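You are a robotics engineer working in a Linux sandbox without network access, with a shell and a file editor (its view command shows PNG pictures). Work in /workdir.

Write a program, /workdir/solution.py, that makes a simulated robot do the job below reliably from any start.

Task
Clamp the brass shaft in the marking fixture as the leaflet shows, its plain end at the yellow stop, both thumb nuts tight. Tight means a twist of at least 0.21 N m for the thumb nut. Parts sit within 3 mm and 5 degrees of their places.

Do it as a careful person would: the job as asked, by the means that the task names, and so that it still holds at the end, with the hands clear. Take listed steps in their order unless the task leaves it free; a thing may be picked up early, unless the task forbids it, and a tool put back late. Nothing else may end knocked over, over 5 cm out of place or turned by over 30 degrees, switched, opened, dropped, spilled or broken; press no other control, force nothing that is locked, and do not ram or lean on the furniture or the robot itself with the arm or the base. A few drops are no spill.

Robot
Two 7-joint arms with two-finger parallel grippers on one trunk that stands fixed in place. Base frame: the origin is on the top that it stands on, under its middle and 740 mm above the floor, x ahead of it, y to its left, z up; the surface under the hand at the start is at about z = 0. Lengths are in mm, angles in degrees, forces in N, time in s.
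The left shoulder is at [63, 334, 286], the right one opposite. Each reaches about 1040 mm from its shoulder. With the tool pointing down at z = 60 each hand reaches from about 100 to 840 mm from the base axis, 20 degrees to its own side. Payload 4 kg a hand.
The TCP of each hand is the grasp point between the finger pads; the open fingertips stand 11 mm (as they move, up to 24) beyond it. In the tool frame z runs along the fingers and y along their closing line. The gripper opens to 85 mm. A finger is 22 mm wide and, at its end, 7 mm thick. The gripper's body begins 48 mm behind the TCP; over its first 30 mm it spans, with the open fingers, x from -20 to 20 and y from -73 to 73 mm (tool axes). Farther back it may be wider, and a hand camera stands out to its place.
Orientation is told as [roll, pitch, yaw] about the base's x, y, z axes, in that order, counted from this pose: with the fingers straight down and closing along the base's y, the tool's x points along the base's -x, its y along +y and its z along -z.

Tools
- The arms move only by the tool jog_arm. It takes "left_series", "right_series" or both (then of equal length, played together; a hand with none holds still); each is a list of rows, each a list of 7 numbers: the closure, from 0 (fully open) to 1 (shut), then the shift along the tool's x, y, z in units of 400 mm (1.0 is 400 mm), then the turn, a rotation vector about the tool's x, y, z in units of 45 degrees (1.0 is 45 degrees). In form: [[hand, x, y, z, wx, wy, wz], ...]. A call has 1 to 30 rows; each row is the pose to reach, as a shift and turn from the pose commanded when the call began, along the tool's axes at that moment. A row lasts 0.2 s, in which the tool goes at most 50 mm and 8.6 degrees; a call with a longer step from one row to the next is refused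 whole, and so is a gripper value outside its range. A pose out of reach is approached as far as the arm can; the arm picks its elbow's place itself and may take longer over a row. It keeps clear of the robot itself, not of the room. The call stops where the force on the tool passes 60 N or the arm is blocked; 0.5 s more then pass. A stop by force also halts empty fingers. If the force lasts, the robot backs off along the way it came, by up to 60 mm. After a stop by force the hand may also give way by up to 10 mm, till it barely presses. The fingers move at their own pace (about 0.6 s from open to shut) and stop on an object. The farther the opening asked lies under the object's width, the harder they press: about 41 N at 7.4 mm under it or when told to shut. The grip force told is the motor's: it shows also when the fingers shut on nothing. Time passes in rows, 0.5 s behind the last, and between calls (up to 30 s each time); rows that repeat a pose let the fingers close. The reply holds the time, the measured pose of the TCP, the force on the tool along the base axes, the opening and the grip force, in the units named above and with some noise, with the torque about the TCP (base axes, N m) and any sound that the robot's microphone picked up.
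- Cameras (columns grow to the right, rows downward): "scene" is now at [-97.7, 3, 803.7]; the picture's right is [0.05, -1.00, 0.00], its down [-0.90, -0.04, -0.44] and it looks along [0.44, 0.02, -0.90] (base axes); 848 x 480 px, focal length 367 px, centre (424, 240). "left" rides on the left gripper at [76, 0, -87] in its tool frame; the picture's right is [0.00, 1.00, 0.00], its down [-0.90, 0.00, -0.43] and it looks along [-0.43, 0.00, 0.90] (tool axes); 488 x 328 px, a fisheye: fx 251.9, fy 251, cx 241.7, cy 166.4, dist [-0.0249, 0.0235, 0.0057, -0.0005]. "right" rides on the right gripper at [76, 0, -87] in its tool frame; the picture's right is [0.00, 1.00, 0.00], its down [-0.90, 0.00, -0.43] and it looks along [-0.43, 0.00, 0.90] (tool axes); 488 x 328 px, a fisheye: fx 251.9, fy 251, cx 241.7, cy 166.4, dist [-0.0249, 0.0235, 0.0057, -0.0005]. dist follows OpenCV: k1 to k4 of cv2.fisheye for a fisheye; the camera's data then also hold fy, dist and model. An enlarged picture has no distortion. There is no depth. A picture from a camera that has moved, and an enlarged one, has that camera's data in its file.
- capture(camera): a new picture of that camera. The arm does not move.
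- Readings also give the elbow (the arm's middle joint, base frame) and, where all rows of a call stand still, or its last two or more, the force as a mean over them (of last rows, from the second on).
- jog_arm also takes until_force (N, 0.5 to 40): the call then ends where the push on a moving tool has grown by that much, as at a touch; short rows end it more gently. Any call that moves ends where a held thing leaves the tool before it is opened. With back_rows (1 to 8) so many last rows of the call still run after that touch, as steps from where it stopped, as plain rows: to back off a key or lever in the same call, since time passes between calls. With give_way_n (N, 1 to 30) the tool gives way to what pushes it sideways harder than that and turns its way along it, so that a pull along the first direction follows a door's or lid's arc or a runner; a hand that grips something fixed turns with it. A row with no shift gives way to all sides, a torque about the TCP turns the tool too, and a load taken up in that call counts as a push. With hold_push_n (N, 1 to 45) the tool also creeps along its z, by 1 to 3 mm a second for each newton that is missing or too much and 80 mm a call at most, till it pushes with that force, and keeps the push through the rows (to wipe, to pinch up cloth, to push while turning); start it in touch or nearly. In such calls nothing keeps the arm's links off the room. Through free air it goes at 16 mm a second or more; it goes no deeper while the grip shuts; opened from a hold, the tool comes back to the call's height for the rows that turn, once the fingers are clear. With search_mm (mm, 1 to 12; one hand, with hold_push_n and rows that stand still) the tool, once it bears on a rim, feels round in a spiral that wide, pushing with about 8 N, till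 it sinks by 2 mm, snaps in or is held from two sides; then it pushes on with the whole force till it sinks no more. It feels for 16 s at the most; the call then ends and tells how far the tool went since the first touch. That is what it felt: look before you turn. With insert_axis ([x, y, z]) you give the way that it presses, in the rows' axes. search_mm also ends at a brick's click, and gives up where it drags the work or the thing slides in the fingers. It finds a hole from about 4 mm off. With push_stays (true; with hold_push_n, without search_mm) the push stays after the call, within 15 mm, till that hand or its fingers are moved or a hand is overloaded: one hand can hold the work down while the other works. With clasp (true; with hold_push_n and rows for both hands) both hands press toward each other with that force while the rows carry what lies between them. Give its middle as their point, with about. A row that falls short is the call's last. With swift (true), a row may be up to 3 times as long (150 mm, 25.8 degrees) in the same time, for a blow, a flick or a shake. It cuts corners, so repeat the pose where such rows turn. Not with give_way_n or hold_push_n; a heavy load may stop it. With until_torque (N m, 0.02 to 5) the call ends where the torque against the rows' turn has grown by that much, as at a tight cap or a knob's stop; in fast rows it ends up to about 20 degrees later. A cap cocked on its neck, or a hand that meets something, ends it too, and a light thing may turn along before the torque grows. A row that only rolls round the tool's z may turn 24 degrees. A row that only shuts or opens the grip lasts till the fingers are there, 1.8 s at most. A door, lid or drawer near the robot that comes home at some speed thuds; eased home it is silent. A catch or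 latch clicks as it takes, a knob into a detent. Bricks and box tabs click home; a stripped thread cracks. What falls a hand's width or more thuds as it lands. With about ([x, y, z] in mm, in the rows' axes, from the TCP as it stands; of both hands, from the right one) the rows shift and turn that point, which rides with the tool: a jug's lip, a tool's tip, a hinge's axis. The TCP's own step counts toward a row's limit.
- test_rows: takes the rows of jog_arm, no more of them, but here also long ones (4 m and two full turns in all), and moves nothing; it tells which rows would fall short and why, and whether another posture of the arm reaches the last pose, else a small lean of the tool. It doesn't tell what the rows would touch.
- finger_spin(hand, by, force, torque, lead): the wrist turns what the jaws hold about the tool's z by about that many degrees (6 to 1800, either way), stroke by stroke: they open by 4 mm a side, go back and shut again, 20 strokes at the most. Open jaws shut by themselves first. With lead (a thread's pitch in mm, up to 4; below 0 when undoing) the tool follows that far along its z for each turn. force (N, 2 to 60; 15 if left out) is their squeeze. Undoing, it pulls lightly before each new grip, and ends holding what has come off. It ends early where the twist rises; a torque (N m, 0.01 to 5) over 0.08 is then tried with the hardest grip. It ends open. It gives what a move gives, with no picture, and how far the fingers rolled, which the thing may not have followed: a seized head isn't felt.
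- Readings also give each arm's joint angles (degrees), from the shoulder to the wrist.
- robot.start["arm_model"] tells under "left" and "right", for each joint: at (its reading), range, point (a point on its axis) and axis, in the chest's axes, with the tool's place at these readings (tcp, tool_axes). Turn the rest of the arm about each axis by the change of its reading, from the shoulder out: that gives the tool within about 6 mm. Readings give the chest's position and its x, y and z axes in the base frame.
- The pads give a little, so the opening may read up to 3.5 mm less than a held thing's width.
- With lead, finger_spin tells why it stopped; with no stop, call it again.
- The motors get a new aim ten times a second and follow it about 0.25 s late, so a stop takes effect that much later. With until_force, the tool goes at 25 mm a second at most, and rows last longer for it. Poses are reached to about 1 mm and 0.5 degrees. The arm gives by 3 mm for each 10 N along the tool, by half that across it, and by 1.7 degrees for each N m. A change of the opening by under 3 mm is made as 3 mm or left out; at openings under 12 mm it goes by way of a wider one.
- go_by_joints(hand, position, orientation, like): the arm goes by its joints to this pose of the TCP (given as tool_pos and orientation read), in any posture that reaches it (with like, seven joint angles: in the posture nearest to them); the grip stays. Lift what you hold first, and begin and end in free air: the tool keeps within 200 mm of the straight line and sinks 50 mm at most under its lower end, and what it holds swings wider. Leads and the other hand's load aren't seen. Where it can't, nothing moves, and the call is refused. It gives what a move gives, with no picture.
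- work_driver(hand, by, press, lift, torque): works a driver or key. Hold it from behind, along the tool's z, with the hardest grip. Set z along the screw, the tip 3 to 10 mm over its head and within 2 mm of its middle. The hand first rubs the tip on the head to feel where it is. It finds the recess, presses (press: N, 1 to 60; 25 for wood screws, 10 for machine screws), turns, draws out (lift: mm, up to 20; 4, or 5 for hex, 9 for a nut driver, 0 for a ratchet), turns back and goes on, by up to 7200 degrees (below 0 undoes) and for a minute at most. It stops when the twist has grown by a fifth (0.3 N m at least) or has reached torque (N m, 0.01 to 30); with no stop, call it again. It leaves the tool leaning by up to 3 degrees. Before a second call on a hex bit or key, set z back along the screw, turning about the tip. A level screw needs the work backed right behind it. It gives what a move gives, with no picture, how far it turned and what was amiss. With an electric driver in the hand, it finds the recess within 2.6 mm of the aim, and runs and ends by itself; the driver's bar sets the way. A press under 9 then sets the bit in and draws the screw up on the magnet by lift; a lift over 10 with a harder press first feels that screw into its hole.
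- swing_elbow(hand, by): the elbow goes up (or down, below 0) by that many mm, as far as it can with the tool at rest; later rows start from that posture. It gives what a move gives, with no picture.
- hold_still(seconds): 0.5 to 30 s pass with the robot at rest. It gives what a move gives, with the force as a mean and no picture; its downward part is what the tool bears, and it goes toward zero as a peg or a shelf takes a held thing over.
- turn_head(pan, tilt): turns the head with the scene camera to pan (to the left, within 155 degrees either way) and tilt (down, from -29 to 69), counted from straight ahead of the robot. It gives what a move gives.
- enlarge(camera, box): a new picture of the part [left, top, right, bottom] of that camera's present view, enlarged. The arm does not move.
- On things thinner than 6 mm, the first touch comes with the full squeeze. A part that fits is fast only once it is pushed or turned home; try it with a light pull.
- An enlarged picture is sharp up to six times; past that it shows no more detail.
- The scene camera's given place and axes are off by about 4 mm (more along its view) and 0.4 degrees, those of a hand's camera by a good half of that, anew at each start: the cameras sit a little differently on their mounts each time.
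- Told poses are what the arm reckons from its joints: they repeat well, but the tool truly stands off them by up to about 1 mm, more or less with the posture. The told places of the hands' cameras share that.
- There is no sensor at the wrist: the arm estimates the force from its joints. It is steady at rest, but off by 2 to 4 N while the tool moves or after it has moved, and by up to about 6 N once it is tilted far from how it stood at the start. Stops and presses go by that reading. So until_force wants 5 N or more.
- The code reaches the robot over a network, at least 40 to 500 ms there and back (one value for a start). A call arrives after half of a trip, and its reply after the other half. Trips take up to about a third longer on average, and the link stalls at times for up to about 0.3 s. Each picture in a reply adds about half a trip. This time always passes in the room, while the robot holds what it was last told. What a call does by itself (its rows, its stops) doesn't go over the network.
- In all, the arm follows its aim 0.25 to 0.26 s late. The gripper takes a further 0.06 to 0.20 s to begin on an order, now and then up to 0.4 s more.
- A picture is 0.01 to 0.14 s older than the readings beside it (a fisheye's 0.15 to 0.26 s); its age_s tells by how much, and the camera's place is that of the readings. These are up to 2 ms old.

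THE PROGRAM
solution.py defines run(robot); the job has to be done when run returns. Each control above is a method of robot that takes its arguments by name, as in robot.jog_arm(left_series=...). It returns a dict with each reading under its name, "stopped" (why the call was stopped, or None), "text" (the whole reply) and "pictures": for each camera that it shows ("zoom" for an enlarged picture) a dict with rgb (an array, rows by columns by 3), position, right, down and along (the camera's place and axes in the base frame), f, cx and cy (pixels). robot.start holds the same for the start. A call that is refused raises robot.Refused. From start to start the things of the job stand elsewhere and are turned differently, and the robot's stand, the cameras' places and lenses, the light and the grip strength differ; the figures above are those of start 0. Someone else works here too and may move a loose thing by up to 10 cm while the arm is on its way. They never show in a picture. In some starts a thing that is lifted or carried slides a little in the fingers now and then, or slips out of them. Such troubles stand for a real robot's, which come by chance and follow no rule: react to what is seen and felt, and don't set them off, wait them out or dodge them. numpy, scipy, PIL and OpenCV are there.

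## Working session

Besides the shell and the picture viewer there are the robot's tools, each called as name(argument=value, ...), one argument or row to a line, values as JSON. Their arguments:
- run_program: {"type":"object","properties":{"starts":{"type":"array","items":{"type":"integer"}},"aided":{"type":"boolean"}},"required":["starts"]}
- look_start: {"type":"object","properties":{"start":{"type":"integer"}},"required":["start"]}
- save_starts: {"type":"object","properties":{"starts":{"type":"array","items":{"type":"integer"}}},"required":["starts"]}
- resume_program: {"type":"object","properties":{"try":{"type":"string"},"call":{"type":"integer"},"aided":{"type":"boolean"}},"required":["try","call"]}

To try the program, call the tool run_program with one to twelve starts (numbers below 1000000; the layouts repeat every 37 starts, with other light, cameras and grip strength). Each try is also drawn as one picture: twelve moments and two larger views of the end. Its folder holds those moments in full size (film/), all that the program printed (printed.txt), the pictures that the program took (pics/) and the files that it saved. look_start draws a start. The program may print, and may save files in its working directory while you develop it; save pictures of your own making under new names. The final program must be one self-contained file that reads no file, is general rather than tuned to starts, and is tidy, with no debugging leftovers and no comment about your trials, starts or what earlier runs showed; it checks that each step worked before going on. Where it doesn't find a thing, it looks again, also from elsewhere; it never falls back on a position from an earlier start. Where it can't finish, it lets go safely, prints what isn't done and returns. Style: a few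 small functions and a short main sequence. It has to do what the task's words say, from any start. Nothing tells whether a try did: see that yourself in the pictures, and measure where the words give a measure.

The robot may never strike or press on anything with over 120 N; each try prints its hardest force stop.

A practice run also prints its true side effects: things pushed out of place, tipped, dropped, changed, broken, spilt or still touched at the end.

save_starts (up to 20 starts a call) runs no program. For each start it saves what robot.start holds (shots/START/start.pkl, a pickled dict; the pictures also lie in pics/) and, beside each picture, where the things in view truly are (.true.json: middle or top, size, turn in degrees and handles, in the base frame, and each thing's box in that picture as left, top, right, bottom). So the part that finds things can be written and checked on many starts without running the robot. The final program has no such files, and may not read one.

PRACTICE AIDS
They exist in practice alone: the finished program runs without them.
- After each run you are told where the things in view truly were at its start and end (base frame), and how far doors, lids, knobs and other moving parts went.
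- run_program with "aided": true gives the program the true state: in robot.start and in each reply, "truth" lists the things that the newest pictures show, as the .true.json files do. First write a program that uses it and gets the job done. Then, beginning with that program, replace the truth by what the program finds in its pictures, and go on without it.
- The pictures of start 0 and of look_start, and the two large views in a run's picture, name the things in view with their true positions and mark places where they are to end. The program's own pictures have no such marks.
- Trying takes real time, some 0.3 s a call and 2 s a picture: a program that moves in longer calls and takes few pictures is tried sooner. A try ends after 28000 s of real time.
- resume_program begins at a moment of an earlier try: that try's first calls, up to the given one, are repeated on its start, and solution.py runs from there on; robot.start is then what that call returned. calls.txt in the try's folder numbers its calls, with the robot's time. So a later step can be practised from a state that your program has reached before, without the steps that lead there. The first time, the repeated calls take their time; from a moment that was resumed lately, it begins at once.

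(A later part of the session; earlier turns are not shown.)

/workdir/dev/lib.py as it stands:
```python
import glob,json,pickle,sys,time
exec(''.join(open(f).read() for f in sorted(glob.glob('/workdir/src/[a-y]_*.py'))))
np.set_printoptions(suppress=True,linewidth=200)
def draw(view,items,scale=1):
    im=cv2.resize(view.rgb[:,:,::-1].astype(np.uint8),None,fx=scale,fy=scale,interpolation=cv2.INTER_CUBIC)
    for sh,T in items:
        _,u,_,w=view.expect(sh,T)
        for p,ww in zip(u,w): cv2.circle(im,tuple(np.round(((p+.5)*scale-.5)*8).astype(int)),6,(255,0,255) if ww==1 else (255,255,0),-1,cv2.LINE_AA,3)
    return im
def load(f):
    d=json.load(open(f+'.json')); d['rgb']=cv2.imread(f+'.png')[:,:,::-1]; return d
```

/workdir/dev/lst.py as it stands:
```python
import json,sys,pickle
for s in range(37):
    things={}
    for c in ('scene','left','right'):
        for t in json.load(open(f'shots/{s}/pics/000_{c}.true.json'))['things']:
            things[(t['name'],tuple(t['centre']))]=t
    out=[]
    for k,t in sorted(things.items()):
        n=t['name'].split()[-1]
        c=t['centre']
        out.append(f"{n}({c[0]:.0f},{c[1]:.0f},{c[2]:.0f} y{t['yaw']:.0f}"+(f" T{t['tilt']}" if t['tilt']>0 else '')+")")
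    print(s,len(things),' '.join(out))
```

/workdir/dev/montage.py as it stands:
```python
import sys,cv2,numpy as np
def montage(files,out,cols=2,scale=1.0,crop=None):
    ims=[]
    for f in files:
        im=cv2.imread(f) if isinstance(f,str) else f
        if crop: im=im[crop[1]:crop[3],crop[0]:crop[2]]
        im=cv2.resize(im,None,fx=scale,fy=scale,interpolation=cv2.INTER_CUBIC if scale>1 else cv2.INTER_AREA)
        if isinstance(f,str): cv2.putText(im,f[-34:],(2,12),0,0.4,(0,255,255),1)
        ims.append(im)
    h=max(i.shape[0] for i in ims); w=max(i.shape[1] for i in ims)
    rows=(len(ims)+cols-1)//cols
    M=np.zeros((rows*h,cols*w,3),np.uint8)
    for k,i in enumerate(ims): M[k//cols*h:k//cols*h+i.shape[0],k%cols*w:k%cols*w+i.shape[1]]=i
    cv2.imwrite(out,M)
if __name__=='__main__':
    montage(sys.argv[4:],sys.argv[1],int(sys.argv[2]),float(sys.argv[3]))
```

```bash
cd /workdir; python3 dev/lst.py; cat shots/3/pics/000_scene.true.json | head -c 1500
```

```text
0 13 strap(172,-291,8 y52) strap(434,17,8 y-33) stop(171,252,26 y-96) post(401,84,27 y159) post(459,216,27 y153) leaflet(601,118,133 y-93) washer(265,-119,9 y-88) washer(308,-83,9 y-80) nut(304,-300,8 y-134) nut(317,-190,14 y104) shaft(422,-191,13 y-11 T1) block(127,182,21 y-139) block(440,423,21 y-107)
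1 13 strap(101,-423,8 y-69) strap(412,-376,8 y122) stop(190,-40,26 y-169) post(167,55,27 y107) post(434,-118,27 y123) leaflet(576,-260,133 y-91) washer(253,-452,13 y-94 T27) washer(273,-398,9 y-90) nut(156,-438,8 y165) nut(222,-549,11 y31 T29) shaft(325,-463,23 y-90) block(201,-293,21 y74) block(310,199,21 y-39)
2 13 strap(141,1,8 y21) strap(347,-156,8 y25) stop(41,196,26 y163) post(116,79,27 y117) post(418,319,27 y-126) leaflet(561,96,133 y-92) washer(227,-239,9 y-73) washer(233,-140,9 y-102) nut(116,-195,8 y82) nut(141,-307,8 y-171 T180) shaft(275,-213,23 y-90) block(96,223,21 y-25) block(393,20,21 y-150)
3 13 strap(106,-111,8 y22) strap(420,-242,8 y33) stop(174,177,10 y-45 T90) post(88,410,27 y162) post(137,226,27 y2) leaflet(539,103,133 y-90) washer(213,-149,9 y-91) washer(229,-218,9 y-99) nut(130,-201,8 y-15) nut(144,-288,8 y-135) shaft(275,-213,23 y-90) block(87,190,21 y-32) block(404,3,21 y-97)
4 13 strap(311,-575,8 y-111) strap(378,-292,8 y151) stop(112,98,26 y-21) post(136,-128,27 y167) post(146,-26,27 y-113) leaflet(522,-53,133 y-90) washer(227,-418,9 y-104) washer(230,-324,9 y-86) nut(121,-432,8 y118) nut(122,-488,8 y126) shaft(275,-413,23 y-90) block(230,150,26 y-90) block(383,152,21 y-29)
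5 13 strap(108,-487,8 y4) strap(383,-358,8 y158) stop(204,79,26 y146) post(160,139,9 y93 T90) post(347,336,27 y-135) leaflet(510,-63,133 y-85) washer(207,-255,9 y-88) washer(222,-331,9 y-100) nut(141,-344,8 y31) nut(213,-441,8 y-16) shaft(275,-313,23 y-90) block(140,37,21 y52) block(356,40,21 y167)
6 13 strap(66,-525,8 y5) strap(343,-633,8 y132) stop(228,18,26 y-15) post(217,-262,27 y179) post(444,25,27 y69) leaflet(580,-257,133 y-88) washer(254,-454,9 y-85) washer(267,-397,9 y-91) nut(97,-561,8 y-139) nut(207,-422,8 y-76) shaft(325,-463,23 y-90) block(99,-163,21 y-173) block(424,-74,21 y108)
7 13 strap(395,-611,8 y49) strap(461,-538,8 y-95) stop(160,-227,26 y-73) post(141,151,27 y-172) post(203,-3,27 y-117) leaflet(594,-215,133 y-93) washer(255,-452,13 y-83 T27) washer(270,-371,9 y-86) nut(242,-588,8 y-7) nut(274,-521,14 y-172) shaft(359,-438,18 y23 T7) block(416,-131,21 y-104) block(439,8,21 y160)
8 13 strap(427,-173,8 y-16) strap(440,-381,8 y110) stop(145,-41,26 y-44) post(137,-194,27 y-11) post(184,-124,27 y-97) leaflet(610,-261,133 y-90) washer(271,-478,9 y-102) washer(283,-389,9 y-104) nut(158,-454,8 y-115) nut(183,-593,8 y-83) shaft(325,-463,23 y-90) block(419,-4,21 y56) block(434,-73,21 y98)
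9 13 strap(132,-257,8 y174) strap(397,-606,8 y42) stop(219,-124,26 y129) post(378,-187,27 y102) post(432,-260,27 y-3) leaflet(582,-104,133 y-89) washer(255,-381,18 y-90) washer(261,-450,13 y-79 T29) nut(208,-518,14 y-90 T90) nut(211,-573,8 y-166) shaft(325,-463,23 y-90) block(199,116,21 y130) block(443,-352,21 y-92)
10 13 strap(94,-211,8 y13) strap(391,41,8 y-2) stop(88,-43,26 y-144) post(182,-88,27 y156) post(396,157,27 y56) leaflet(532,-120,133 y-89) washer(264,-250,9 y-82) washer(267,-313,9 y-94) nut(210,-458,8 y-29) nut(236,-363,14 y-34) shaft(337,-285,12 y-101) block(143,186,21 y27) block(311,346,21 y135)
11 13 strap(198,-121,8 y16) strap(387,-44,8 y-92) stop(161,191,26 y126) post(385,221,9 y-167 T90) post(442,115,27 y-144) leaflet(573,134,133 y-92) washer(269,-79,13 y-70 T28) washer(276,-167,9 y-89) nut(250,-223,14 y149) nut(292,-314,8 y41) shaft(371,-144,17 y35 T6) block(152,246,21 y92) block(423,387,21 y-153)
12 13 strap(96,-73,8 y73) strap(370,-344,8 y-84) stop(82,220,26 y-65) post(64,170,27 y89) post(165,51,27 y-84) leaflet(551,-73,133 y-92) washer(221,-314,9 y-92) washer(226,-246,9 y-86) nut(141,-339,8 y-23) nut(254,-449,8 y-109) shaft(275,-313,23 y-90) block(316,341,21 y-149) block(360,50,21 y14)
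13 13 strap(180,-555,8 y-27) strap(287,-599,8 y-109) stop(227,-100,26 y12) post(230,-167,27 y113) post(413,-13,27 y-133) leaflet(562,-170,133 y-94) washer(255,-381,18 y-90) washer(303,-403,9 y-86) nut(212,-443,8 y-14) nut(239,-513,14 y-148) shaft(296,-336,12 y-1 T19) block(88,-63,21 y31) block(410,181,21 y-64)
14 13 strap(149,-323,8 y0) strap(415,-520,8 y-89) stop(223,90,28 y-90 T9) post(126,-30,27 y-64) post(411,-207,27 y142) leaflet(577,-196,133 y-100) washer(251,-419,9 y-92) washer(255,-381,18 y-90) nut(201,-526,8 y-114) nut(293,-606,8 y153) shaft(353,-434,18 y-145 T7) block(356,211,21 y-145) block(428,103,21 y86)
15 13 strap(369,-155,8 y-5) strap(447,-242,8 y-110) stop(126,7,26 y-165) post(122,89,27 y93) post(169,-90,27 y111) leaflet(508,75,133 y-91) washer(205,-187,18 y-90) washer(214,-149,9 y-94) nut(123,-217,8 y-150) nut(141,-300,8 y-172) shaft(275,-213,23 y-90) block(16,211,21 y70) block(372,339,21 y-154)
16 13 strap(-12,-219,8 y37) strap(335,-168,8 y-128) stop(76,248,26 y-171) post(299,14,9 y91 T90) post(366,347,27 y100) leaflet(496,-28,133 y-91) washer(154,-264,9 y-90) washer(180,-182,9 y-92) nut(15,-196,8 y-18) nut(115,-434,8 y121) shaft(225,-263,23 y-90) block(94,-100,21 y-32) block(296,114,21 y-161)
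17 13 strap(313,-439,8 y87) strap(439,-304,8 y176) stop(144,276,26 y-51) post(126,-10,27 y-59) post(348,92,27 y123) leaflet(529,-19,133 y-87) washer(232,-285,9 y-82) washer(234,-236,9 y-79) nut(140,-259,8 y-118) nut(225,-333,14 y57) shaft(275,-313,23 y-90) block(147,154,21 y-25) block(372,157,21 y-26)
18 13 strap(171,-102,8 y-155) strap(432,-198,8 y-103) stop(200,189,26 y-28) post(338,242,27 y90) post(485,394,27 y137) leaflet(503,79,133 y-86) washer(267,-96,9 y-78) washer(281,-169,9 y-81) nut(213,-221,8 y47) nut(253,-335,8 y-123) shaft(292,-269,18 y0) block(158,351,21 y99) block(491,334,21 y-39)
19 13 strap(155,-585,8 y-161) strap(175,-472,8 y69) stop(200,81,26 y-25) post(145,-58,27 y90) post(416,-268,27 y-91) leaflet(591,-238,133 y-93) washer(255,-437,18 y-90) washer(269,-397,9 y-94) nut(286,-478,14 y-2) nut(347,-489,14 y35) shaft(380,-393,17 y12 T83) block(430,-201,21 y-8) block(441,23,21 y-17)
20 13 strap(367,-394,8 y-133) strap(468,-283,8 y74) stop(165,136,10 y-154 T90) post(52,84,27 y53) post(64,187,27 y26) leaflet(533,22,133 y-87) washer(205,-237,18 y-90) washer(213,-197,9 y-91) nut(161,-236,8 y-36) nut(231,-325,14 y77) shaft(295,-188,18 y110 T23) block(227,410,21 y-95) block(384,16,21 y-93)
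21 13 strap(376,-132,8 y-59) strap(385,-237,8 y-21) stop(360,38,26 y113) post(73,79,27 y98) post(161,192,9 y-86 T90) leaflet(531,-79,133 y-90) washer(197,-245,13 y-104 T27) washer(227,-315,9 y-88) nut(347,-387,8 y104 T180) nut(395,-211,23 y-165) shaft(376,-333,13 y-2 T1) block(41,127,21 y77) block(436,190,21 y62)
22 13 strap(386,-297,8 y-3) strap(532,-209,8 y-60) stop(176,37,26 y-43) post(425,60,27 y138) post(432,249,27 y157) leaflet(603,93,133 y-87) washer(259,-153,13 y-88 T26) washer(284,-79,9 y-65) nut(170,-114,8 y103) nut(205,-281,8 y-127) shaft(326,-223,22 y95 T5) block(158,232,21 y-3) block(414,3,21 y-153)
23 13 strap(430,-258,8 y-20) strap(435,-562,8 y18) stop(206,5,10 y-146 T90) post(113,-116,27 y-176) post(325,-314,31 y-4) leaflet(598,-204,133 y-94) washer(302,-386,9 y-84) washer(304,-472,9 y-89) nut(178,-483,8 y149) nut(294,-590,8 y21) shaft(355,-502,18 y79 T8) block(444,-176,21 y0) block(444,-94,21 y-157)
24 13 strap(124,-580,8 y-39) strap(433,-530,8 y72) stop(153,-149,10 y-57 T90) post(352,217,27 y10) post(396,-138,27 y-144) leaflet(541,-229,133 y-87) washer(197,-405,9 y-84) washer(245,-344,9 y-81) nut(121,-418,8 y143) nut(157,-486,14 y85 T90) shaft(229,-290,12 y-176 T73) block(383,-207,21 y115) block(390,26,21 y-68)
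25 13 strap(125,-438,8 y-125) strap(419,-465,8 y57) stop(213,21,10 y86 T90) post(293,-280,34 y174) post(428,-38,27 y158) leaflet(598,-309,133 y-92) washer(272,-458,9 y-95) washer(277,-384,9 y-78) nut(159,-403,8 y87) nut(180,-571,8 y-37) shaft(325,-463,23 y-90) block(197,169,21 y79) block(414,-357,21 y-38)
26 13 strap(158,-547,8 y0) strap(364,-371,8 y73) stop(44,-92,26 y-80) post(130,-59,27 y103) post(178,91,27 y-153) leaflet(547,-114,133 y-95) washer(211,-347,9 y-84) washer(216,-396,13 y-116 T29) nut(108,-448,8 y176) nut(186,-495,15 y-149 T14) shaft(275,-413,23 y-90) block(372,-222,21 y132) block(395,13,21 y-72)
27 13 strap(171,59,8 y-166) strap(458,12,8 y1) stop(206,337,10 y-50 T90) post(152,377,27 y-132) post(259,567,27 y104) leaflet(599,218,133 y-88) washer(261,-77,9 y-89) washer(275,12,9 y-52) nut(167,-193,8 y53) nut(284,-195,14 y-180 T90) shaft(440,-174,12 y-119 T92) block(435,445,21 y29) block(450,216,21 y-176)
28 13 strap(345,-331,8 y-53) strap(353,-232,8 y79) stop(168,280,26 y-60) post(53,133,27 y80) post(419,341,27 y8) leaflet(535,6,133 y-97) washer(221,-224,9 y-80) washer(226,-136,9 y-91) nut(114,-266,8 y94) nut(151,-382,8 y-83) shaft(275,-213,23 y-90) block(159,410,21 y-6) block(376,159,21 y127)
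29 13 strap(170,-583,8 y104) strap(413,-518,8 y-55) stop(155,-131,26 y-19) post(198,-23,27 y136) post(460,44,27 y-143) leaflet(589,-203,133 y-89) washer(277,-479,9 y-66) washer(282,-393,9 y-95) nut(156,-499,8 y-150) nut(180,-516,8 y-170 T180) shaft(325,-463,23 y-90) block(413,-138,21 y30) block(421,-260,21 y96)
30 13 strap(54,-222,8 y-167) strap(459,-258,8 y84) stop(379,184,26 y145) post(256,-89,12 y-138 T81) post(397,7,27 y125) leaflet(547,94,133 y-95) washer(230,-134,9 y-63) washer(274,-240,9 y-88) nut(273,-320,14 y-130) nut(333,-253,8 y145) shaft(380,-190,15 y179 T8) block(63,96,21 y-18) block(138,346,21 y31)
31 13 strap(372,-620,8 y117) strap(554,-440,8 y55) stop(199,-203,26 y82) post(114,-80,27 y101) post(165,158,27 y122) leaflet(606,-173,133 y-90) washer(243,-397,9 y-89) washer(278,-482,9 y-107) nut(169,-557,8 y10) nut(192,-474,8 y-126) shaft(303,-372,22 y-101 T8) block(426,-45,21 y24) block(450,-158,21 y153)
32 13 strap(68,-564,8 y-146) strap(155,-416,8 y-22) stop(211,59,10 y154 T90) post(147,-173,27 y62) post(448,-81,27 y-102) leaflet(547,-334,133 y-93) washer(275,-376,9 y-86) washer(282,-435,9 y-93) nut(239,-645,8 y171) nut(275,-518,14 y-123) shaft(325,-463,23 y-90) block(310,178,21 y-112) block(442,-3,21 y-160)
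33 13 strap(422,116,8 y42) strap(425,196,8 y101) stop(208,244,10 y-144 T90) post(162,363,27 y-143) post(208,325,27 y57) leaflet(599,199,133 y-85) washer(291,-53,9 y-115) washer(307,23,9 y-96) nut(192,-125,8 y-144) nut(209,-231,8 y14) shaft(316,-280,12 y149 T53) block(159,580,21 y2) block(405,325,21 y-75)
34 13 strap(-23,-222,8 y-29) strap(439,-382,8 y-103) stop(134,118,26 y-68) post(104,261,27 y-138) post(301,-172,31 y139) leaflet(507,5,133 y-88) washer(210,-301,13 y-85 T28) washer(224,-235,9 y-107) nut(134,-271,8 y-95) nut(162,-394,8 y160) shaft(275,-313,23 y-90) block(216,337,21 y124) block(350,-182,21 y-29)
35 13 strap(302,-230,8 y102) strap(323,-89,8 y-66) stop(160,232,26 y-118) post(19,262,27 y-113) post(88,225,27 y100) leaflet(502,81,133 y-90) washer(150,-101,9 y-104) washer(177,-190,9 y-111) nut(66,-192,8 y-128) nut(89,-265,8 y43 T180) shaft(225,-163,23 y-90) block(161,473,21 y110) block(331,149,21 y151)
36 13 strap(429,-599,8 y-94) strap(514,-547,8 y-1) stop(196,-270,26 y132) post(159,-181,27 y-3) post(441,12,27 y-36) leaflet(584,-263,133 y-85) washer(262,-458,9 y-68) washer(276,-397,9 y-90) nut(164,-488,8 y7) nut(258,-583,8 y112 T6) shaft(325,-463,23 y-90) block(187,209,21 y4) block(428,-110,21 y67)
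{"time_s": 0.0, "things": [{"name": "end stop", "centre": [174.0, 177.0, 10.0], "size": [20.0, 40.0, 51.0], "yaw": -45.0, "tilt": 90, "foot_top_z": [0.0, 20.0], "box": [348, 257, 373, 278]}, {"name": "turned brass shaft", "centre": [275.0, -213.0, 23.0], "size": [148.0, 24.0, 24.0], "yaw": -90.0, "tilt": 0, "foot_top_z": [11.0, 35.0], "box": [496, 230, 561, 244]}, {"name": "vee block", "centre": [87.0, 190.0, 21.0], "size": [20.0, 40.0, 41.0], "yaw": -32.0, "tilt": 0, "foot_top_z": [0.0, 41.0], "box": [336, 292, 358, 312]}, {"name": "heel post", "centre": [137.0, 226.0, 27.0], "size": [18.0, 18.0, 54.0], "yaw": 2.0, "tilt": 0, "foot_top_z": [0.0, 54.0], "box": [328, 271, 341, 285]}, {"name": "clamp strap", "centre": [106.0, -111.0, 8.0], "size": [22.0, 81.0, 15.0], "yaw": 22.0, "tilt": 0, "foot_top_z": [0.0, 15.0], "box": [464, 295, 502, 316]}, {"name": "thick washer", "centre": [213.0, -149.0, 9.0], "size": [22.0, 22.0, 5.0], "yaw": -91.0, "tilt": 0, "foot_top_z": [6.0, 11.0], "box": [495, 257, 505, 266]}, {"name": "vee block", "centre": [404.0, 3.0, 21.0], "size": [20.0, 40.0, 41.0], "yaw": -97.0, "tilt": 0, "foot_top_z": [0.0, 41.0], "box": [435, 174, 446, 195]}, {"name": "heel post", "centre": [88.0, 410.0, 27.0], "size": [18.0, 18.0, 54.0], "yaw": 162.0, "tilt": 0, "foot_top_z": [0.0, 54.0]}, {"name": "clamp strap", "centre": [420.0, -242.0, 8.0], "size": [22.0, 81.0, 15.0], "yaw": 33.0, "tilt": 0, "foot_top_z": [0.0, 15.0], "box": [519, 180, 550, 200]}, {"name": "thick 
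```

View /workdir/shots/3/pics/000_scene.png

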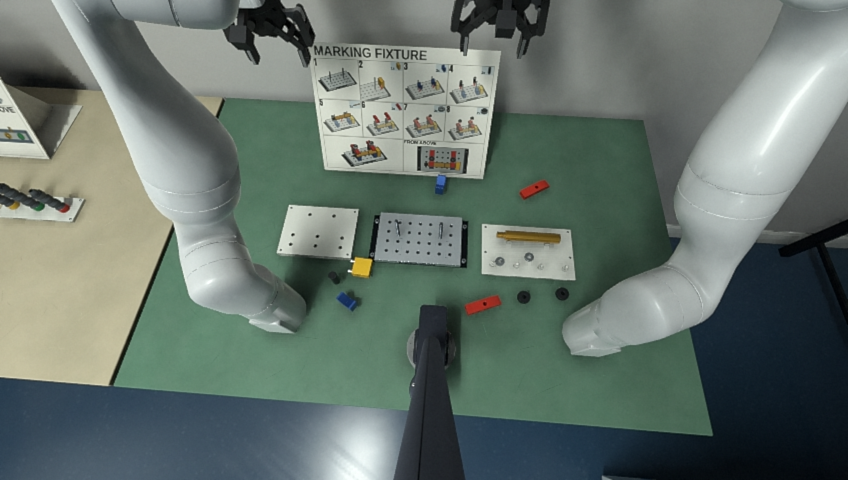

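```bash
cd /workdir; cat > /tmp/leaf.py <<'E'
import sys; sys.path.insert(0,'/workdir/dev')
from lib import *
from montage import montage
ims=[]
for s in range(37):
    t=[t for t in json.load(open(f'shots/{s}/pics/000_scene.true.json'))['things'] if 'leaflet' in t['name']][0]
    im=cv2.imread(f'shots/{s}/pics/000_scene.png'); b=t['box']
    c=im[max(0,b[1]):b[3],max(0,b[0]):b[2]]
    ims.append(cv2.resize(c,(300,220),interpolation=cv2.INTER_CUBIC))
montage(ims[:24],'/tmp/leaf.png',6)
E
python3 /tmp/leaf.py; ls start0/pics pics | head -30; ls runs/007_start3/pics | head -50
```

```text
pics:

start0/pics:
000_left.json
000_left.png
000_right.json
000_right.png
000_scene.json
000_scene.png
000_left.json
000_left.png
000_right.json
000_right.png
000_scene.json
000_scene.png
006_zoom.json
006_zoom.png
010_zoom.json
010_zoom.png
013_zoom.json
013_zoom.png
017_zoom.json
017_zoom.png
021_zoom.json
021_zoom.png
024_zoom.json
024_zoom.png
029_zoom.json
029_zoom.png
033_zoom.json
033_zoom.png
039_zoom.json
039_zoom.png
047_zoom.json
047_zoom.png
054_zoom.json
054_zoom.png
062_zoom.json
062_zoom.png
071_zoom.json
071_zoom.png
078_zoom.json
078_zoom.png
084_zoom.json
084_zoom.png
090_zoom.json
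090_zoom.png
096_zoom.json
096_zoom.png
102_zoom.json
102_zoom.png
```

View /tmp/leaf.png

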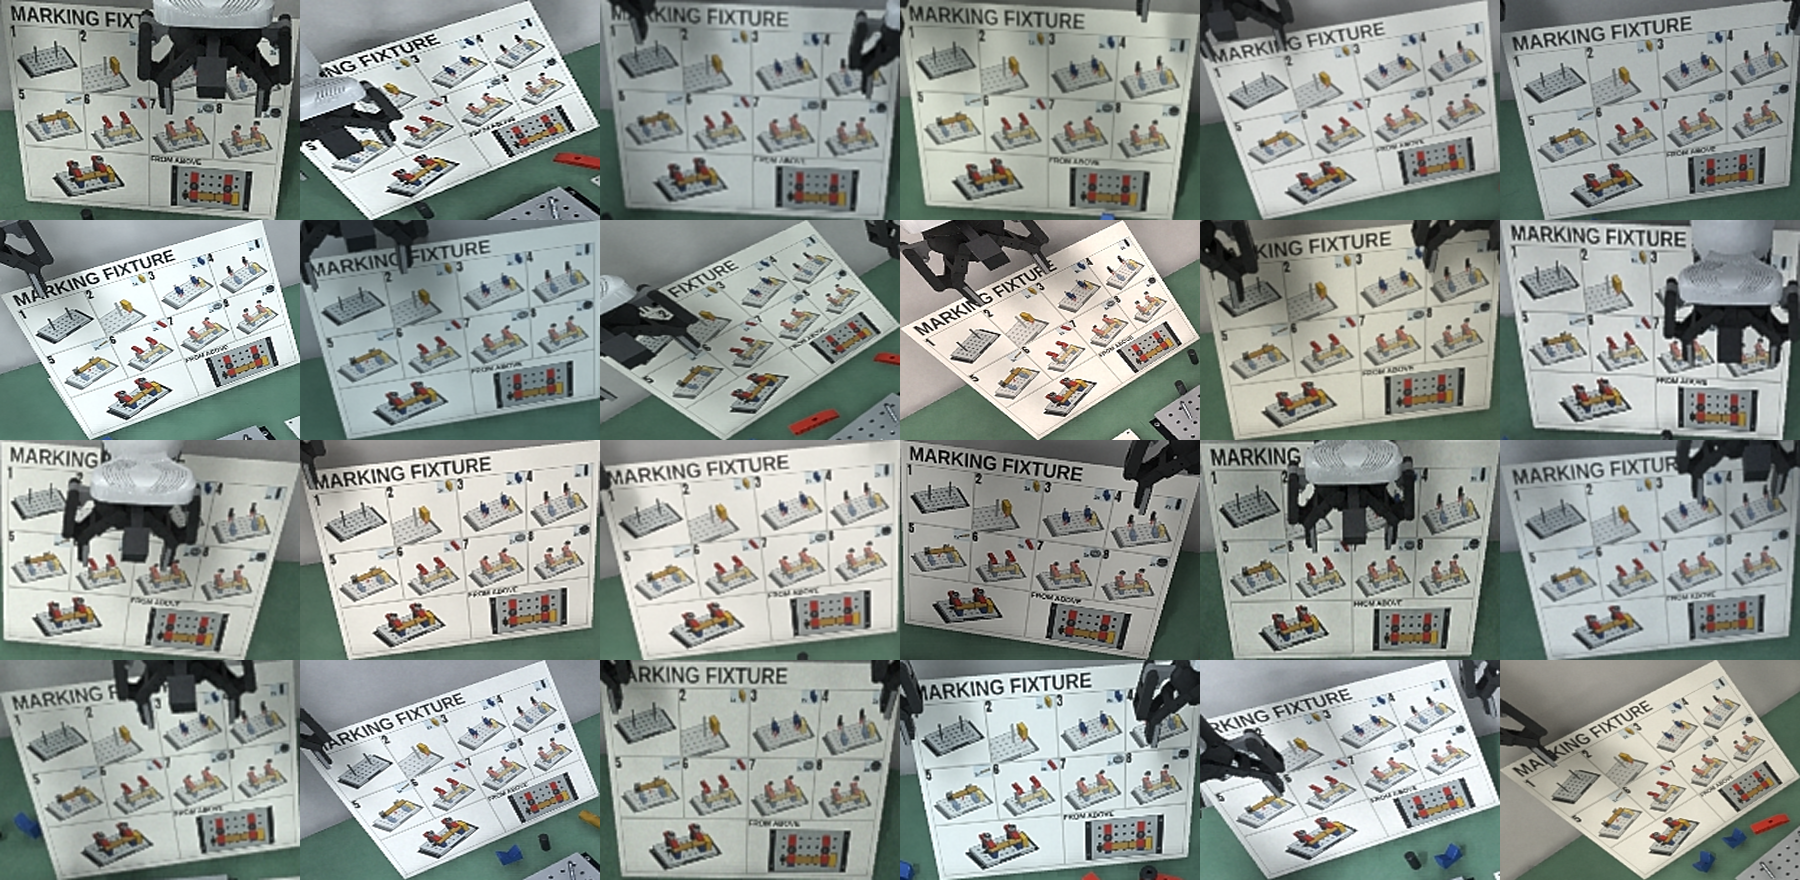

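```bash
cd /workdir; python3 - <<'E'
import pickle,json,numpy as np
np.set_printoptions(suppress=True,linewidth=200,precision=2)
s=pickle.load(open('shots/3/start.pkl','rb'))
print(s.keys())
for side in ('left','right'):
    m=s['arm_model'][side]
    for k in m: print(side,k,np.array(m[k]).tolist())
for i in range(37):
    s=pickle.load(open(f'shots/{i}/start.pkl','rb'))
    print(i,s['left_tool_pos'],s['left_orientation'],s['left_joint angles'],s['right_tool_pos'],s['right_orientation'],s['right_joint angles'],s['chest position'])
E
for f in runs/004_start3/pics/*zoom.json; do echo $f; cat $f; echo; done | head -20
```

```text
dict_keys(['stopped', 'text', 'clock', 'left_tool_pos', 'left_orientation', 'left_ft_force', 'left_torque', 'left_grip_width', 'left_grip_force', 'left_joint angles', 'left_elbow', 'right_tool_pos', 'right_orientation', 'right_ft_force', 'right_torque', 'right_grip_width', 'right_grip_force', 'right_joint angles', 'right_elbow', 'chest position', 'chest axes', 'head pan, tilt', 'pictures', 'arm_model'])
left at [58.15, 21.19, 78.51, 89.6, -20.67, 86.05, -159.1]
left range [[-175.0, 175.0], [-126.0, 126.0], [-175.0, 175.0], [2.0, 145.0], [-175.0, 175.0], [-117.0, 117.0], [-175.0, 175.0]]
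left point [[60.0, 330.0, -128.3], [64.6, 332.8, 0.0], [110.1, 271.6, 196.2], [152.2, 201.4, 390.1], [348.4, 270.2, 374.2], [447.2, 307.9, 367.3], [447.7, 308.3, 199.8]]
left axis [[0.0, 0.0, -1.0], [0.8494, 0.5277, 0.0], [0.1907, -0.307, 0.9324], [-0.313, 0.8812, 0.3542], [0.9317, 0.3572, -0.0654], [-0.3579, 0.9338, 0.0021], [0.0024, 0.0032, -1.0]]
left slides [False, False, False, False, False, False, False]
left tcp [448.0, 308.7, 57.8]
left tool_axes [[-1.0, -0.0011, -0.0024], [-0.0011, 1.0, 0.0032], [0.0024, 0.0032, -1.0]]
right at [24.06, 23.0, -15.4, 65.35, 5.95, 92.36, 141.99]
right range [[-175.0, 175.0], [-126.0, 126.0], [-175.0, 175.0], [2.0, 145.0], [-175.0, 175.0], [-117.0, 117.0], [-175.0, 175.0]]
right point [[60.0, -330.0, -128.3], [62.2, -334.9, 0.0], [139.9, -307.2, 193.7], [211.0, -268.7, 388.0], [371.1, -135.4, 397.3], [454.3, -70.0, 401.7], [454.2, -69.9, 234.2]]
right axis [[0.0, 0.0, 1.0], [-0.4077, 0.9131, 0.0], [-0.3568, -0.1593, -0.9205], [-0.6163, 0.7807, 0.1038], [-0.7869, -0.6157, -0.0414], [-0.6162, 0.7876, 0.0002], [0.0, -0.0003, 1.0]]
right slides [False, False, False, False, False, False, False]
right tcp [454.2, -69.8, 92.2]
right tool_axes [[-1.0, -0.0006, 0.0], [-0.0006, 1.0, 0.0003], [0.0, 0.0003, -1.0]]
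0 [485.0, 397.7, 343.4] [0.0, -0.1, -0.1] [37.2, 28.1, 75.8, 82.1, -27.2, 90.3, -143.3] [376.0, 15.0, 360.9] [0.0, 0.0, -0.1] [48.2, 21.4, 1.3, 69.9, -0.5, 88.8, 133.0] [0.0, 0.0, 285.8]
1 [368.5, -74.6, 319.7] [0.0, 0.0, -0.1] [50.1, 27.9, -4.1, 67.5, 1.9, 84.7, 126.1] [408.7, -634.5, 288.2] [0.0, 0.0, 0.0] [-34.7, 22.0, 9.7, 82.5, -3.8, 75.8, -135.3] [0.1, 0.3, 285.7]
2 [478.8, 257.1, 331.9] [0.0, 0.0, 0.0] [-26.1, 24.1, -54.7, 81.9, 19.5, 84.0, 151.8] [447.3, -107.4, 288.6] [0.0, -0.1, 0.0] [7.8, 23.3, -32.7, 84.6, 12.8, 75.8, 138.5] [-0.2, 0.1, 285.7]
3 [448.2, 308.6, 343.3] [0.2, -0.1, 0.0] [58.1, 21.2, 78.5, 89.6, -20.7, 86.1, -159.1] [454.4, -69.9, 377.9] [0.0, 0.0, 0.0] [24.1, 23.0, -15.4, 65.4, 5.9, 92.4, 142.0] [-0.0, -0.0, 285.8]
4 [535.9, 90.4, 287.6] [0.1, 0.0, 0.0] [13.0, 34.3, -26.2, 65.9, 14.6, 82.9, 143.0] [414.9, -426.7, 332.1] [0.0, -0.1, -0.3] [32.0, 10.8, 57.7, 94.5, -9.3, 79.7, -153.4] [-0.0, 0.1, 286.0]
5 [504.6, 201.2, 291.3] [0.0, 0.0, -0.1] [-13.4, 29.2, -48.1, 80.7, 21.6, 79.6, 145.2] [390.8, -241.9, 387.1] [0.0, -0.1, 0.1] [-47.0, 23.7, -90.8, 86.3, 23.8, 93.6, 137.8] [-0.0, 0.1, 285.8]
6 [458.4, -35.0, 387.5] [0.0, 0.0, 0.0] [43.5, 33.4, 2.8, 45.6, -1.6, 101.1, 138.5] [384.8, -495.6, 330.1] [0.0, 0.0, 0.0] [1.3, 7.9, 33.3, 94.7, -4.5, 78.7, -147.4] [0.1, 0.1, 285.8]
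7 [454.6, -66.8, 387.8] [0.0, 0.0, 0.0] [46.1, 37.2, 3.2, 38.7, -2.0, 104.1, 136.0] [370.2, -567.4, 371.3] [0.1, -0.1, -0.1] [-24.0, 10.4, 17.1, 83.4, -3.2, 86.7, -139.0] [-0.2, 0.1, 285.8]
8 [368.9, -74.3, 385.7] [0.0, 0.0, 0.0] [60.6, 27.9, 16.0, 55.9, -7.5, 97.1, 132.7] [361.6, -459.4, 352.0] [0.0, 0.1, -0.1] [-2.8, 1.9, 21.6, 96.4, -0.7, 81.9, -155.6] [0.1, -0.1, 285.7]
9 [455.0, -68.0, 387.0] [0.0, 0.0, 0.1] [46.5, 37.4, 4.1, 38.5, -2.6, 104.2, 136.1] [401.9, -481.2, 335.5] [0.1, 0.0, 0.0] [13.4, 10.2, 45.6, 92.7, -7.4, 80.3, -147.1] [0.1, -0.1, 285.8]
10 [366.8, 82.7, 371.8] [0.1, 0.1, -0.1] [24.1, 12.0, -18.7, 81.6, 3.8, 87.1, 137.5] [484.0, -246.4, 287.8] [0.0, 0.0, 0.0] [-30.6, 33.8, -70.1, 86.8, 31.9, 81.8, 139.1] [-0.0, -0.0, 285.8]
11 [442.2, 566.5, 340.2] [0.0, 0.1, 0.1] [-8.9, 20.4, 34.3, 78.1, -11.4, 85.0, -137.5] [376.0, 11.6, 294.5] [0.1, -0.1, -0.1] [46.3, 22.2, -1.1, 80.9, 0.4, 76.7, 132.5] [-0.1, 0.1, 285.8]
12 [431.4, 330.6, 367.6] [0.0, -0.1, 0.0] [-53.7, 35.4, -96.2, 85.2, 35.5, 97.4, 141.4] [373.8, -40.2, 306.5] [0.0, 0.0, 0.0] [37.2, 17.1, -7.4, 86.4, 2.2, 76.7, 135.3] [-0.1, 0.2, 285.9]
13 [539.2, 67.1, 323.7] [0.0, 0.0, -0.1] [16.5, 35.8, -26.2, 56.5, 15.0, 90.5, 142.0] [449.6, -437.1, 358.0] [0.0, 0.0, -0.1] [27.8, 17.4, 60.1, 84.2, -15.1, 87.0, -148.1] [0.1, -0.0, 285.8]
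14 [540.4, 59.3, 296.6] [0.0, 0.0, -0.1] [17.8, 36.6, -23.9, 59.7, 14.0, 86.2, 141.7] [490.9, -453.4, 332.1] [-0.1, -0.1, 0.0] [24.2, 27.4, 65.6, 80.4, -24.8, 87.6, -140.2] [-0.1, -0.2, 285.6]
15 [480.8, 402.5, 290.4] [0.0, 0.0, 0.0] [36.7, 29.5, 73.6, 90.5, -28.5, 81.5, -140.8] [364.4, -92.5, 384.7] [-0.1, -0.1, 0.4] [21.8, 11.0, -20.3, 80.7, 3.9, 89.0, 138.6] [-0.0, -0.1, 285.9]
16 [320.6, 197.2, 383.8] [0.0, 0.0, 0.0] [32.5, -3.1, 5.4, 95.4, 0.3, 87.7, 152.8] [375.6, -22.5, 286.7] [0.1, 0.0, 0.0] [42.4, 19.3, -2.4, 86.8, 0.8, 73.8, 135.1] [0.0, 0.2, 285.8]
17 [402.7, 222.0, 364.8] [0.0, -0.1, -0.1] [-39.2, 32.5, -95.4, 87.7, 32.6, 94.9, 125.9] [445.5, -114.6, 317.8] [0.0, 0.0, 0.0] [7.5, 21.4, -31.8, 81.4, 11.2, 80.3, 140.6] [-0.1, 0.0, 285.7]
18 [409.2, 475.2, 333.6] [0.0, -0.1, -0.1] [19.9, 11.9, 53.1, 92.5, -9.6, 80.3, -145.7] [375.5, 20.4, 360.0] [0.1, 0.0, 0.0] [48.6, 21.9, 1.3, 69.3, -0.6, 88.8, 132.6] [-0.0, -0.0, 285.8]
19 [543.5, 2.5, 303.1] [0.0, 0.0, -0.1] [26.9, 41.1, -17.9, 49.0, 11.6, 91.3, 139.7] [457.6, -597.4, 285.5] [0.0, 0.0, -0.1] [-16.6, 25.4, 27.4, 80.0, -11.7, 77.4, -135.8] [0.1, -0.1, 285.8]
20 [487.4, 239.6, 282.1] [0.0, -0.1, -0.1] [-30.2, 36.8, -73.7, 86.7, 35.4, 82.9, 135.5] [423.7, -181.0, 352.2] [0.1, -0.1, -0.2] [-19.1, 18.9, -57.5, 84.5, 15.9, 85.1, 141.5] [0.0, 0.1, 285.7]
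21 [432.7, 155.4, 317.9] [0.0, 0.0, 0.0] [-9.8, 20.8, -49.5, 86.6, 15.9, 79.9, 139.4] [402.3, -222.5, 310.4] [0.1, -0.1, 0.0] [-37.6, 21.4, -74.8, 96.3, 21.0, 78.5, 139.5] [0.0, 0.1, 285.7]
22 [415.6, 198.0, 310.8] [0.0, 0.0, 0.0] [-29.3, 23.5, -70.8, 92.9, 22.5, 79.7, 135.9] [426.5, -171.9, 345.1] [0.0, 0.0, 0.0] [-8.0, 16.3, -42.0, 84.7, 10.9, 83.2, 145.8] [0.0, -0.2, 285.8]
23 [459.7, -11.1, 387.8] [-0.1, 0.0, 0.0] [35.7, 31.1, -10.0, 50.0, 5.2, 99.1, 136.5] [444.6, -639.0, 297.9] [0.0, 0.0, -0.1] [-24.9, 26.6, 22.9, 75.1, -10.1, 80.3, -132.7] [0.1, -0.1, 285.9]
24 [542.7, 19.2, 305.9] [0.0, 0.0, 0.0] [26.6, 39.0, -14.2, 51.8, 8.9, 90.1, 142.3] [413.0, -471.2, 326.5] [0.1, 0.0, -0.3] [23.1, 13.4, 57.3, 93.3, -11.6, 79.7, -144.6] [-0.1, 0.0, 285.5]
25 [543.4, -8.7, 322.5] [0.0, 0.0, 0.0] [31.2, 41.7, -10.3, 43.1, 6.9, 95.6, 141.7] [417.7, -504.7, 353.5] [-0.1, -0.1, 0.0] [4.4, 12.9, 39.6, 85.8, -8.2, 84.2, -144.8] [-0.0, 0.0, 285.9]
26 [454.8, -66.4, 387.4] [0.0, 0.0, 0.0] [39.8, 38.1, -15.2, 38.3, 9.6, 104.4, 130.6] [401.0, -482.4, 380.5] [0.0, -0.1, 0.0] [7.9, 8.6, 38.8, 85.3, -5.4, 87.9, -149.2] [0.2, -0.1, 285.9]
27 [406.6, 477.2, 321.2] [0.0, 0.0, -0.1] [19.4, 12.1, 52.9, 94.6, -9.9, 78.2, -145.0] [375.3, 15.8, 333.1] [0.0, 0.0, 0.0] [48.2, 21.7, 1.1, 74.5, -0.4, 83.8, 132.9] [0.1, -0.1, 285.7]
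28 [448.2, 499.8, 306.9] [0.0, 0.0, 0.0] [-1.0, 17.2, 31.1, 88.1, -9.0, 77.2, -147.0] [376.0, -13.3, 371.9] [0.0, 0.0, -0.1] [45.3, 18.4, 0.7, 72.2, -0.2, 89.4, 135.3] [0.1, 0.0, 285.8]
29 [540.2, -58.3, 292.2] [-0.1, 0.0, 0.0] [35.6, 46.7, -9.9, 39.0, 7.2, 94.6, 138.1] [451.0, -541.3, 297.8] [0.0, 0.0, 0.0] [-2.7, 21.3, 37.6, 85.5, -13.1, 77.6, -138.8] [0.0, -0.1, 285.7]
30 [465.3, 280.7, 313.0] [0.0, 0.0, 0.0] [-39.2, 30.6, -74.4, 87.5, 29.5, 84.3, 144.0] [421.6, -184.4, 324.3] [0.0, -0.1, 0.0] [-13.8, 16.5, -47.1, 89.5, 12.2, 79.3, 145.6] [0.1, 0.0, 285.8]
31 [453.5, -76.7, 383.4] [0.0, 0.0, 0.0] [41.6, 38.9, -12.6, 37.3, 8.1, 104.3, 130.6] [386.8, -472.4, 361.2] [0.0, 0.0, 0.0] [0.2, 5.8, 27.1, 90.9, -2.7, 84.0, -152.9] [0.1, 0.1, 285.8]
32 [543.4, 3.8, 297.1] [0.0, 0.0, 0.0] [28.5, 40.5, -13.2, 50.5, 8.5, 89.7, 141.4] [482.8, -484.8, 357.8] [-0.1, -0.1, 0.0] [14.1, 23.8, 54.7, 75.6, -19.2, 90.0, -141.9] [-0.0, 0.1, 285.7]
33 [360.2, 481.6, 342.4] [0.0, 0.0, -0.1] [-6.7, 3.2, 21.8, 96.9, -1.2, 80.1, -151.3] [372.0, 57.3, 258.0] [0.0, 0.0, -0.1] [51.4, 27.8, 0.6, 79.0, -0.3, 73.2, 129.2] [0.1, 0.1, 285.7]
34 [452.3, 83.3, 281.5] [0.0, 0.0, 0.0] [15.5, 24.7, -25.3, 82.3, 10.6, 75.4, 138.6] [484.6, -246.4, 332.4] [0.0, -0.2, -0.1] [-29.2, 30.1, -67.7, 80.4, 27.8, 87.4, 143.2] [0.1, 0.0, 285.8]
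35 [417.4, 422.2, 304.9] [0.0, 0.0, 0.0] [38.1, 14.7, 67.1, 98.4, -13.9, 76.1, -148.3] [376.0, 3.8, 351.8] [0.0, 0.0, 0.0] [47.1, 20.3, 1.0, 73.2, -0.4, 86.5, 133.9] [-0.1, 0.0, 285.8]
36 [542.3, -34.2, 300.8] [0.0, 0.0, 0.0] [38.1, 43.6, 3.4, 42.7, -2.3, 93.7, 144.2] [472.1, -506.4, 333.9] [-0.1, -0.1, 0.0] [7.4, 22.2, 46.6, 79.8, -16.0, 84.6, -141.5] [-0.2, -0.0, 285.8]
runs/004_start3/pics/001_zoom.json
{"position": [-100.8, 4.4, 801.2], "right": [0.0752, -0.9972, 0.0], "down": [-0.9139, -0.0689, -0.4], "along": [0.3989, 0.0301, -0.9165], "f": 1193.4, "cx": 481.9, "cy": 662.1, "age_s": 0.086}
runs/004_start3/pics/002_zoom.json
{"position": [-100.8, 4.4, 801.2], "right": [0.0751, -0.9972, 0.0], "down": [-0.9139, -0.0689, -0.4], "along": [0.3989, 0.03, -0.9165], "f": 3217.9, "cx": 973.0, "cy": 1654.8, "age_s": 0.105}
runs/004_start3/pics/003_zoom.json
{"position": [-100.8, 4.4, 801.2], "right": [0.0751, -0.9972, 0.0], "down": [-0.9139, -0.0689, -0.4], "along": [0.3989, 0.0301, -0.9165], "f": 3217.9, "cx": 169.6, "cy": 1641.4, "age_s": 0.09}
runs/004_start3/pics/004_zoom.json
{"position": [-100.8, 4.4, 801.2], "right": [0.0751, -0.9972, 0.0], "down": [-0.9139, -0.0689, -0.4], "along": [0.3989, 0.0301, -0.9165], "f": 3322.8, "cx": 977.0, "cy": 1346.1, "age_s": 0.099}
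runs/004_start3/pics/005_zoom.json
{"position": [-100.8, 4.4, 801.2], "right": [0.0751, -0.9972, 0.0], "down": [-0.9139, -0.0689, -0.4], "along": [0.3989, 0.0301, -0.9165], "f": 3217.9, "cx": 169.6, "cy": 1302.2, "age_s": 0.084}
runs/004_start3/pics/006_zoom.json
{"position": [-100.8, 4.4, 801.2], "right": [0.0751, -0.9972, 0.0], "down": [-0.9139, -0.0689, -0.4], "along": [0.3989, 0.0301, -0.9165], "f": 3821.3, "cx": 1049.4, "cy": 1114.5, "age_s": 0.093}
runs/004_start3/pics/007_zoom.json
{"position": [-100.8, 4.4, 801.2], "right": [0.0751, -0.9972, 0.0], "down": [-0.9139, -0.0689, -0.4], "along": [0.3989, 0.0301, -0.9165], "f": 3473.9, "cx": 212.0, "cy": 1010.9, "age_s": 0.079}
runs/004_start3/pics/008_zoom.json
{"position": [-100.8, 4.4, 801.2], "right": [0.0751, -0.9972, 0.0], "down": [-0.9139, -0.0689, -0.4], "along": [0.3989, 0.0301, -0.9165], "f": 2307.2, "cx": 449.6, "cy": 256.0, "age_s": 0.097}
runs/004_start3/pics/010_zoom.json
{"position": [-100.8, 4.4, 801.2], "right": [0.0751, -0.9972, 0.0], "down": [-0.9139, -0.0689, -0.4], "along": [0.3989, 0.0301, -0.9165], "f": 2307.2, "cx": -254.4, "cy": 160.0, "age_s": 0.106}
runs/004_start3/pics/011_zoom.json
{"position": [-100.8, 4.4, 801.2], "right": [0.0751, -0.9972, 0.0], "down": [-0.9139, -0.0689, -0.4], "along": [0.3989, 0.0301, -0.9165], "f": 1384.3, "cx": 804.2, "cy": 172.8, "age_s": 0.102}
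```

```bash
cd /workdir; cat runs/009_start27/printed.txt | cut -c1-400; cat dev/dims.py | head -60
```

```text
joints 7.6 [-92.5  -9.3  -1.6 110.6  -0.4  78.7 -88.8]
joints 17.9 [ 12.3  23.6 132.9 112.  -17.3  84.8 -55.4]
20.5 []
24.4 []
26.9 []
joints 33.5 [ 71.6  -3.7  35.7 131.8   3.   51.2  52.4]
trunk knuckle first right hand would fall short: row 10, 11, 12, 13, 14, 15 (row 10: the arm would meet the robot's body; short by 9.0 mm and 0.0 degrees; no clear posture reaches the last pose from here)
trunk side right hand would fall short: row 14, 15 (row 14: the arm would meet the robot's body; short by 5.0 mm and 0.0 degrees; no clear posture reaches the last pose from here; it does with the tool turned by [-11.0, 11.0, 0.0] degrees ab
trunk camera first right hand would fall short: row 13, 14, 15 (row 13: the arm would meet the robot's body; short by 4.0 mm and 0.0 degrees; no clear posture reaches the last pose from here; it does with the tool turned by [-11.0, 11.0, 0.0] degree
own base, camera out right hand would fall short: row 12, 13, 14 (row 12: the arm would meet the robot's body; short by 4.0 mm and 0.0 degrees; no clear posture reaches the last pose from here)
own base, camera side right hand would fall short: row 7, 8, 9, 10, 11, 12, 13, 14 (row 7: the arm would meet the robot's body; short by 4.0 mm and 0.0 degrees; no clear posture reaches the last pose from here)
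other base right hand would fall short: row 9, 10, 11, 12, 13, 14 (row 9: the arm would meet the other arm; short by 8.0 mm and 0.0 degrees; no clear posture reaches the last pose from here)
wrapped None 48.7 [-0.1, -0.2, 109.5] [101.2  53.2 108.  117.5 -50.   86.8 -49.4]
unwrapped None 58.8 [-0.3, 0.1, 109.6] [102.1  52.6 107.5 117.7 -49.5  85.6 -50.4]
elbow [ 67.7  11.5  28.3 116.5  -6.5  53.5  14. ] [ 63.1  11.2  22.8 116.4  -5.1  53.4  12.4] [  98.68340828 -252.11135919  697.45467318] [ 103.42675256 -257.54079614  697.96777239]
0.8999999999999986 [ 67.7  11.6  28.5 116.5  -6.6  53.5  13.8] None [98.8, -250.8, 697.0]
[-0.2 -1.   0.6] [-0.3  0.2 -0.3] | [ 0.  -0.9  0.2] [-0.4  0.2 -0.3] | [0.1 0.  0. ] [ 0.1 -0.3  0.3] | [ 0.1 -0.1  0.3] [ 0.1  0.2 -0.2] | [-0.1  0.  -1.1] [ 0.1  0.2 -0.3] | 
[ 0.2 -0.4  0.1] [-0.08  0.06 -0.2 ] | [ 0.  -0.4  0.2] [-0.08  0.06 -0.2 ] | [ 0.  -0.4  0.1] [-0.08  0.06 -0.2 ] | [-0.2  0.6 -0.4] [-0.08  0.06  0.3 ] | [ 0.3 -0.2 -0.1] [-0.05 -0.22 -0.1 ] | 
[-0.1 -0.1 -0.1] [-0.39  0.07 -0.3 ] | [-0.2 -0.5  0.1] [-0.3   0.05 -0.2 ] | [ 0.   0.5 -0.2] [ 0.21  0.06 -0.3 ] | [-0.2 -0.4  0.2] [-0.3   0.05  0.3 ] | [-0.1 -0.5  0. ] [0.21 0.06 0.2 ] | 
from lib import *
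import pickle,sys
from montage import montage
from scipy.optimize import minimize
l1=pickle.load(open('/workdir/runs/007_start3/log.pkl','rb')); l2=pickle.load(open('/workdir/runs/008_start3/log.pkl','rb'))
TP,m=pickle.load(open('/tmp/cal3.pkl','rb'))
def fitp(views,s,Ts,reaches):
    # one pose, plus a small shift per view
    for reach in reaches:
        M=[v.match(s,T,reach*v.f/dist(v.T[:3,3],T[:3,3])) for v,T in zip(views,Ts)]
        n=len(views)
        def Tv(d,i): return pose(d[6+3*i:9+3*i]+d[:3]*[1,1,0]+Ts[i][:3,3],[0,0,d[5]])@pose(-Ts[i][:3,3])@Ts[i]
        def res(d): return np.concatenate([np.sum((v.project(apply(Tv(d,i),p))-u)*nn,1)*e*w for i,(v,(p,u,nn,w,e)) in enumerate(zip(views,M))]+[d[6:]*25,d[:6]*.1])
        d=least_squares(res,np.zeros(6+3*n),loss='soft_l1',f_scale=.5).x
        Ts=[Tv(d,i) for i in range(n)]
    return Ts
def dims(name,views,build,q,T,free):
    q=np.array(q,float); Ts=fitp(views,build(*q),[T]*len(views),(3,3,2,2,1.5,1))
    def cost(q):
        s=build(*q); c=0
        for v,T in zip(views,Ts):
            k=v.f/dist(v.T[:3,3],T[:3,3])
            p,u,n,w,e=v.match(s,T,max(2.5,k*rr)); r=np.sum((v.project(apply(T,p))-u)*n,1)/k
            c-=np.mean(e*w*np.exp(-np.abs(r)/(rr/1.5)))
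        return c
    for rr in (1.5,1.5,1,1,.6,.6,.6):
        for i in free:
            c=[(cost(q+np.eye(len(q))[i]*d),d) for d in np.linspace(-rr/1.5,rr/1.5,9) if q[i]+d>0]; q[i]+=min(c)[1]
        Ts=fitp(views,build(*q),Ts,(rr,rr))
    print(name,q.round(2),Ts[0][:3,3].round(1),Rotation.from_matrix(Ts[0][:3,:3]).as_euler('xyz',degrees=True).round(1),cost(q)/len(views))
    return [draw(v,[(build(*q),T)]) for v,T in zip(views,Ts)]
V=lambda *ls:[View(l[6],m) for l in ls]
def stop(L,W,H,r,pl,pr,pb):
    s=Shape().prism([(-L/2,0),(L/2,0),(L/2,H),(-L/2,H)],W,r)
    for x in(-12.5,12.5): s.rod([x,0,-pl],[x,0,0],pr,(pb,None))
    return s
def vee(L,W,H,r,fl,d):
    s=Shape().prism([(-L/2,0),(L/2,0),(L/2,H),(L/2-fl,H),(0,d),(fl-L/2,H),(-L/2,H)],W,r,[(0,1,2,3,4),(0,1,4,5,6)])
    for x in(-12.5,12.5): s.rod([x,0,-10],[x,0,0],4,(1,None))
    return s
def post(R,H,b,pl): return Shape().rod([0,0,0],[0,0,H],R,(b,b)).rod([0,0,-pl],[0,0,0],4,(1,None))
def strap(a,b,W,H,t,n,r,hr,hx):
    return Shape().prism([(-a,0),(b,0),(b,H),(t-a,H),(-a,n)],W,r).hole([hx-5,0,H],Z,hr)
def shaft(R,L,r,l,b): return Shape().rod([0,0,0],[0,0,L],R,(b,b)).rod([0,0,L],[0,0,L+l],r,(None,b))
def ring(R,H,r,b): return Shape(1).rod([0,0,0],[0,0,H],R,(b,b)).hole([0,0,H],Z,r)
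def studs(x,H,r,b):
    s=plate()
    for y in(-50,50): s.rod([x,y,0],[x,y,H],r,(0,b))
    return s
if __name__=='__main__':
    ims=[]
    ims+=dims('stop',V(l1[8],l1[9]),stop,[40,20,41,.6,10,4,1],frame([174,177,10],Z,[0,-1,0])@pose([0,0,-15.5]),range(7))[:2]
    ims+=dims('vee',V(l2[4],l2[5]),vee,[40,20,31,.5,3,14],pose([404,3,10],[0,0,-7]),range(6))[1:]
    ims+=dims('post',V(l1[11]),post,[9,44,.7,10],pose([137,226,10]),range(4))[:1]
    ims+=dims('strap',V(l2[8],l2[9]),strap,[39,42,22,15,18,6,.4,5,4],pose([106,-113,0],[0,0,112]),range(9))[:1]
    ims+=dims('shaft',V(l2[10],l2[11],l2[12],l2[13]),shaft,[12,126,8,22,.8],frame([275,-287,23],Z,Y),range(5))[:1]
    ims+=dims('washer',V(l1[16],l2[10]),ring,[11,5,4.7,.3],pose([229,-218,6]),range(4))[:0]
    ims+=dims('nut',V(l1[17],l2[12]),ring,[14,15,4.5,.5],pose([130,-201,0]),range(4))[:1]
    vs=V(l2[7],l2[6],l1[6],l1[7],l2[15],l2[16],l1[1],l1[2])
    def only(x,H,r,b):
```

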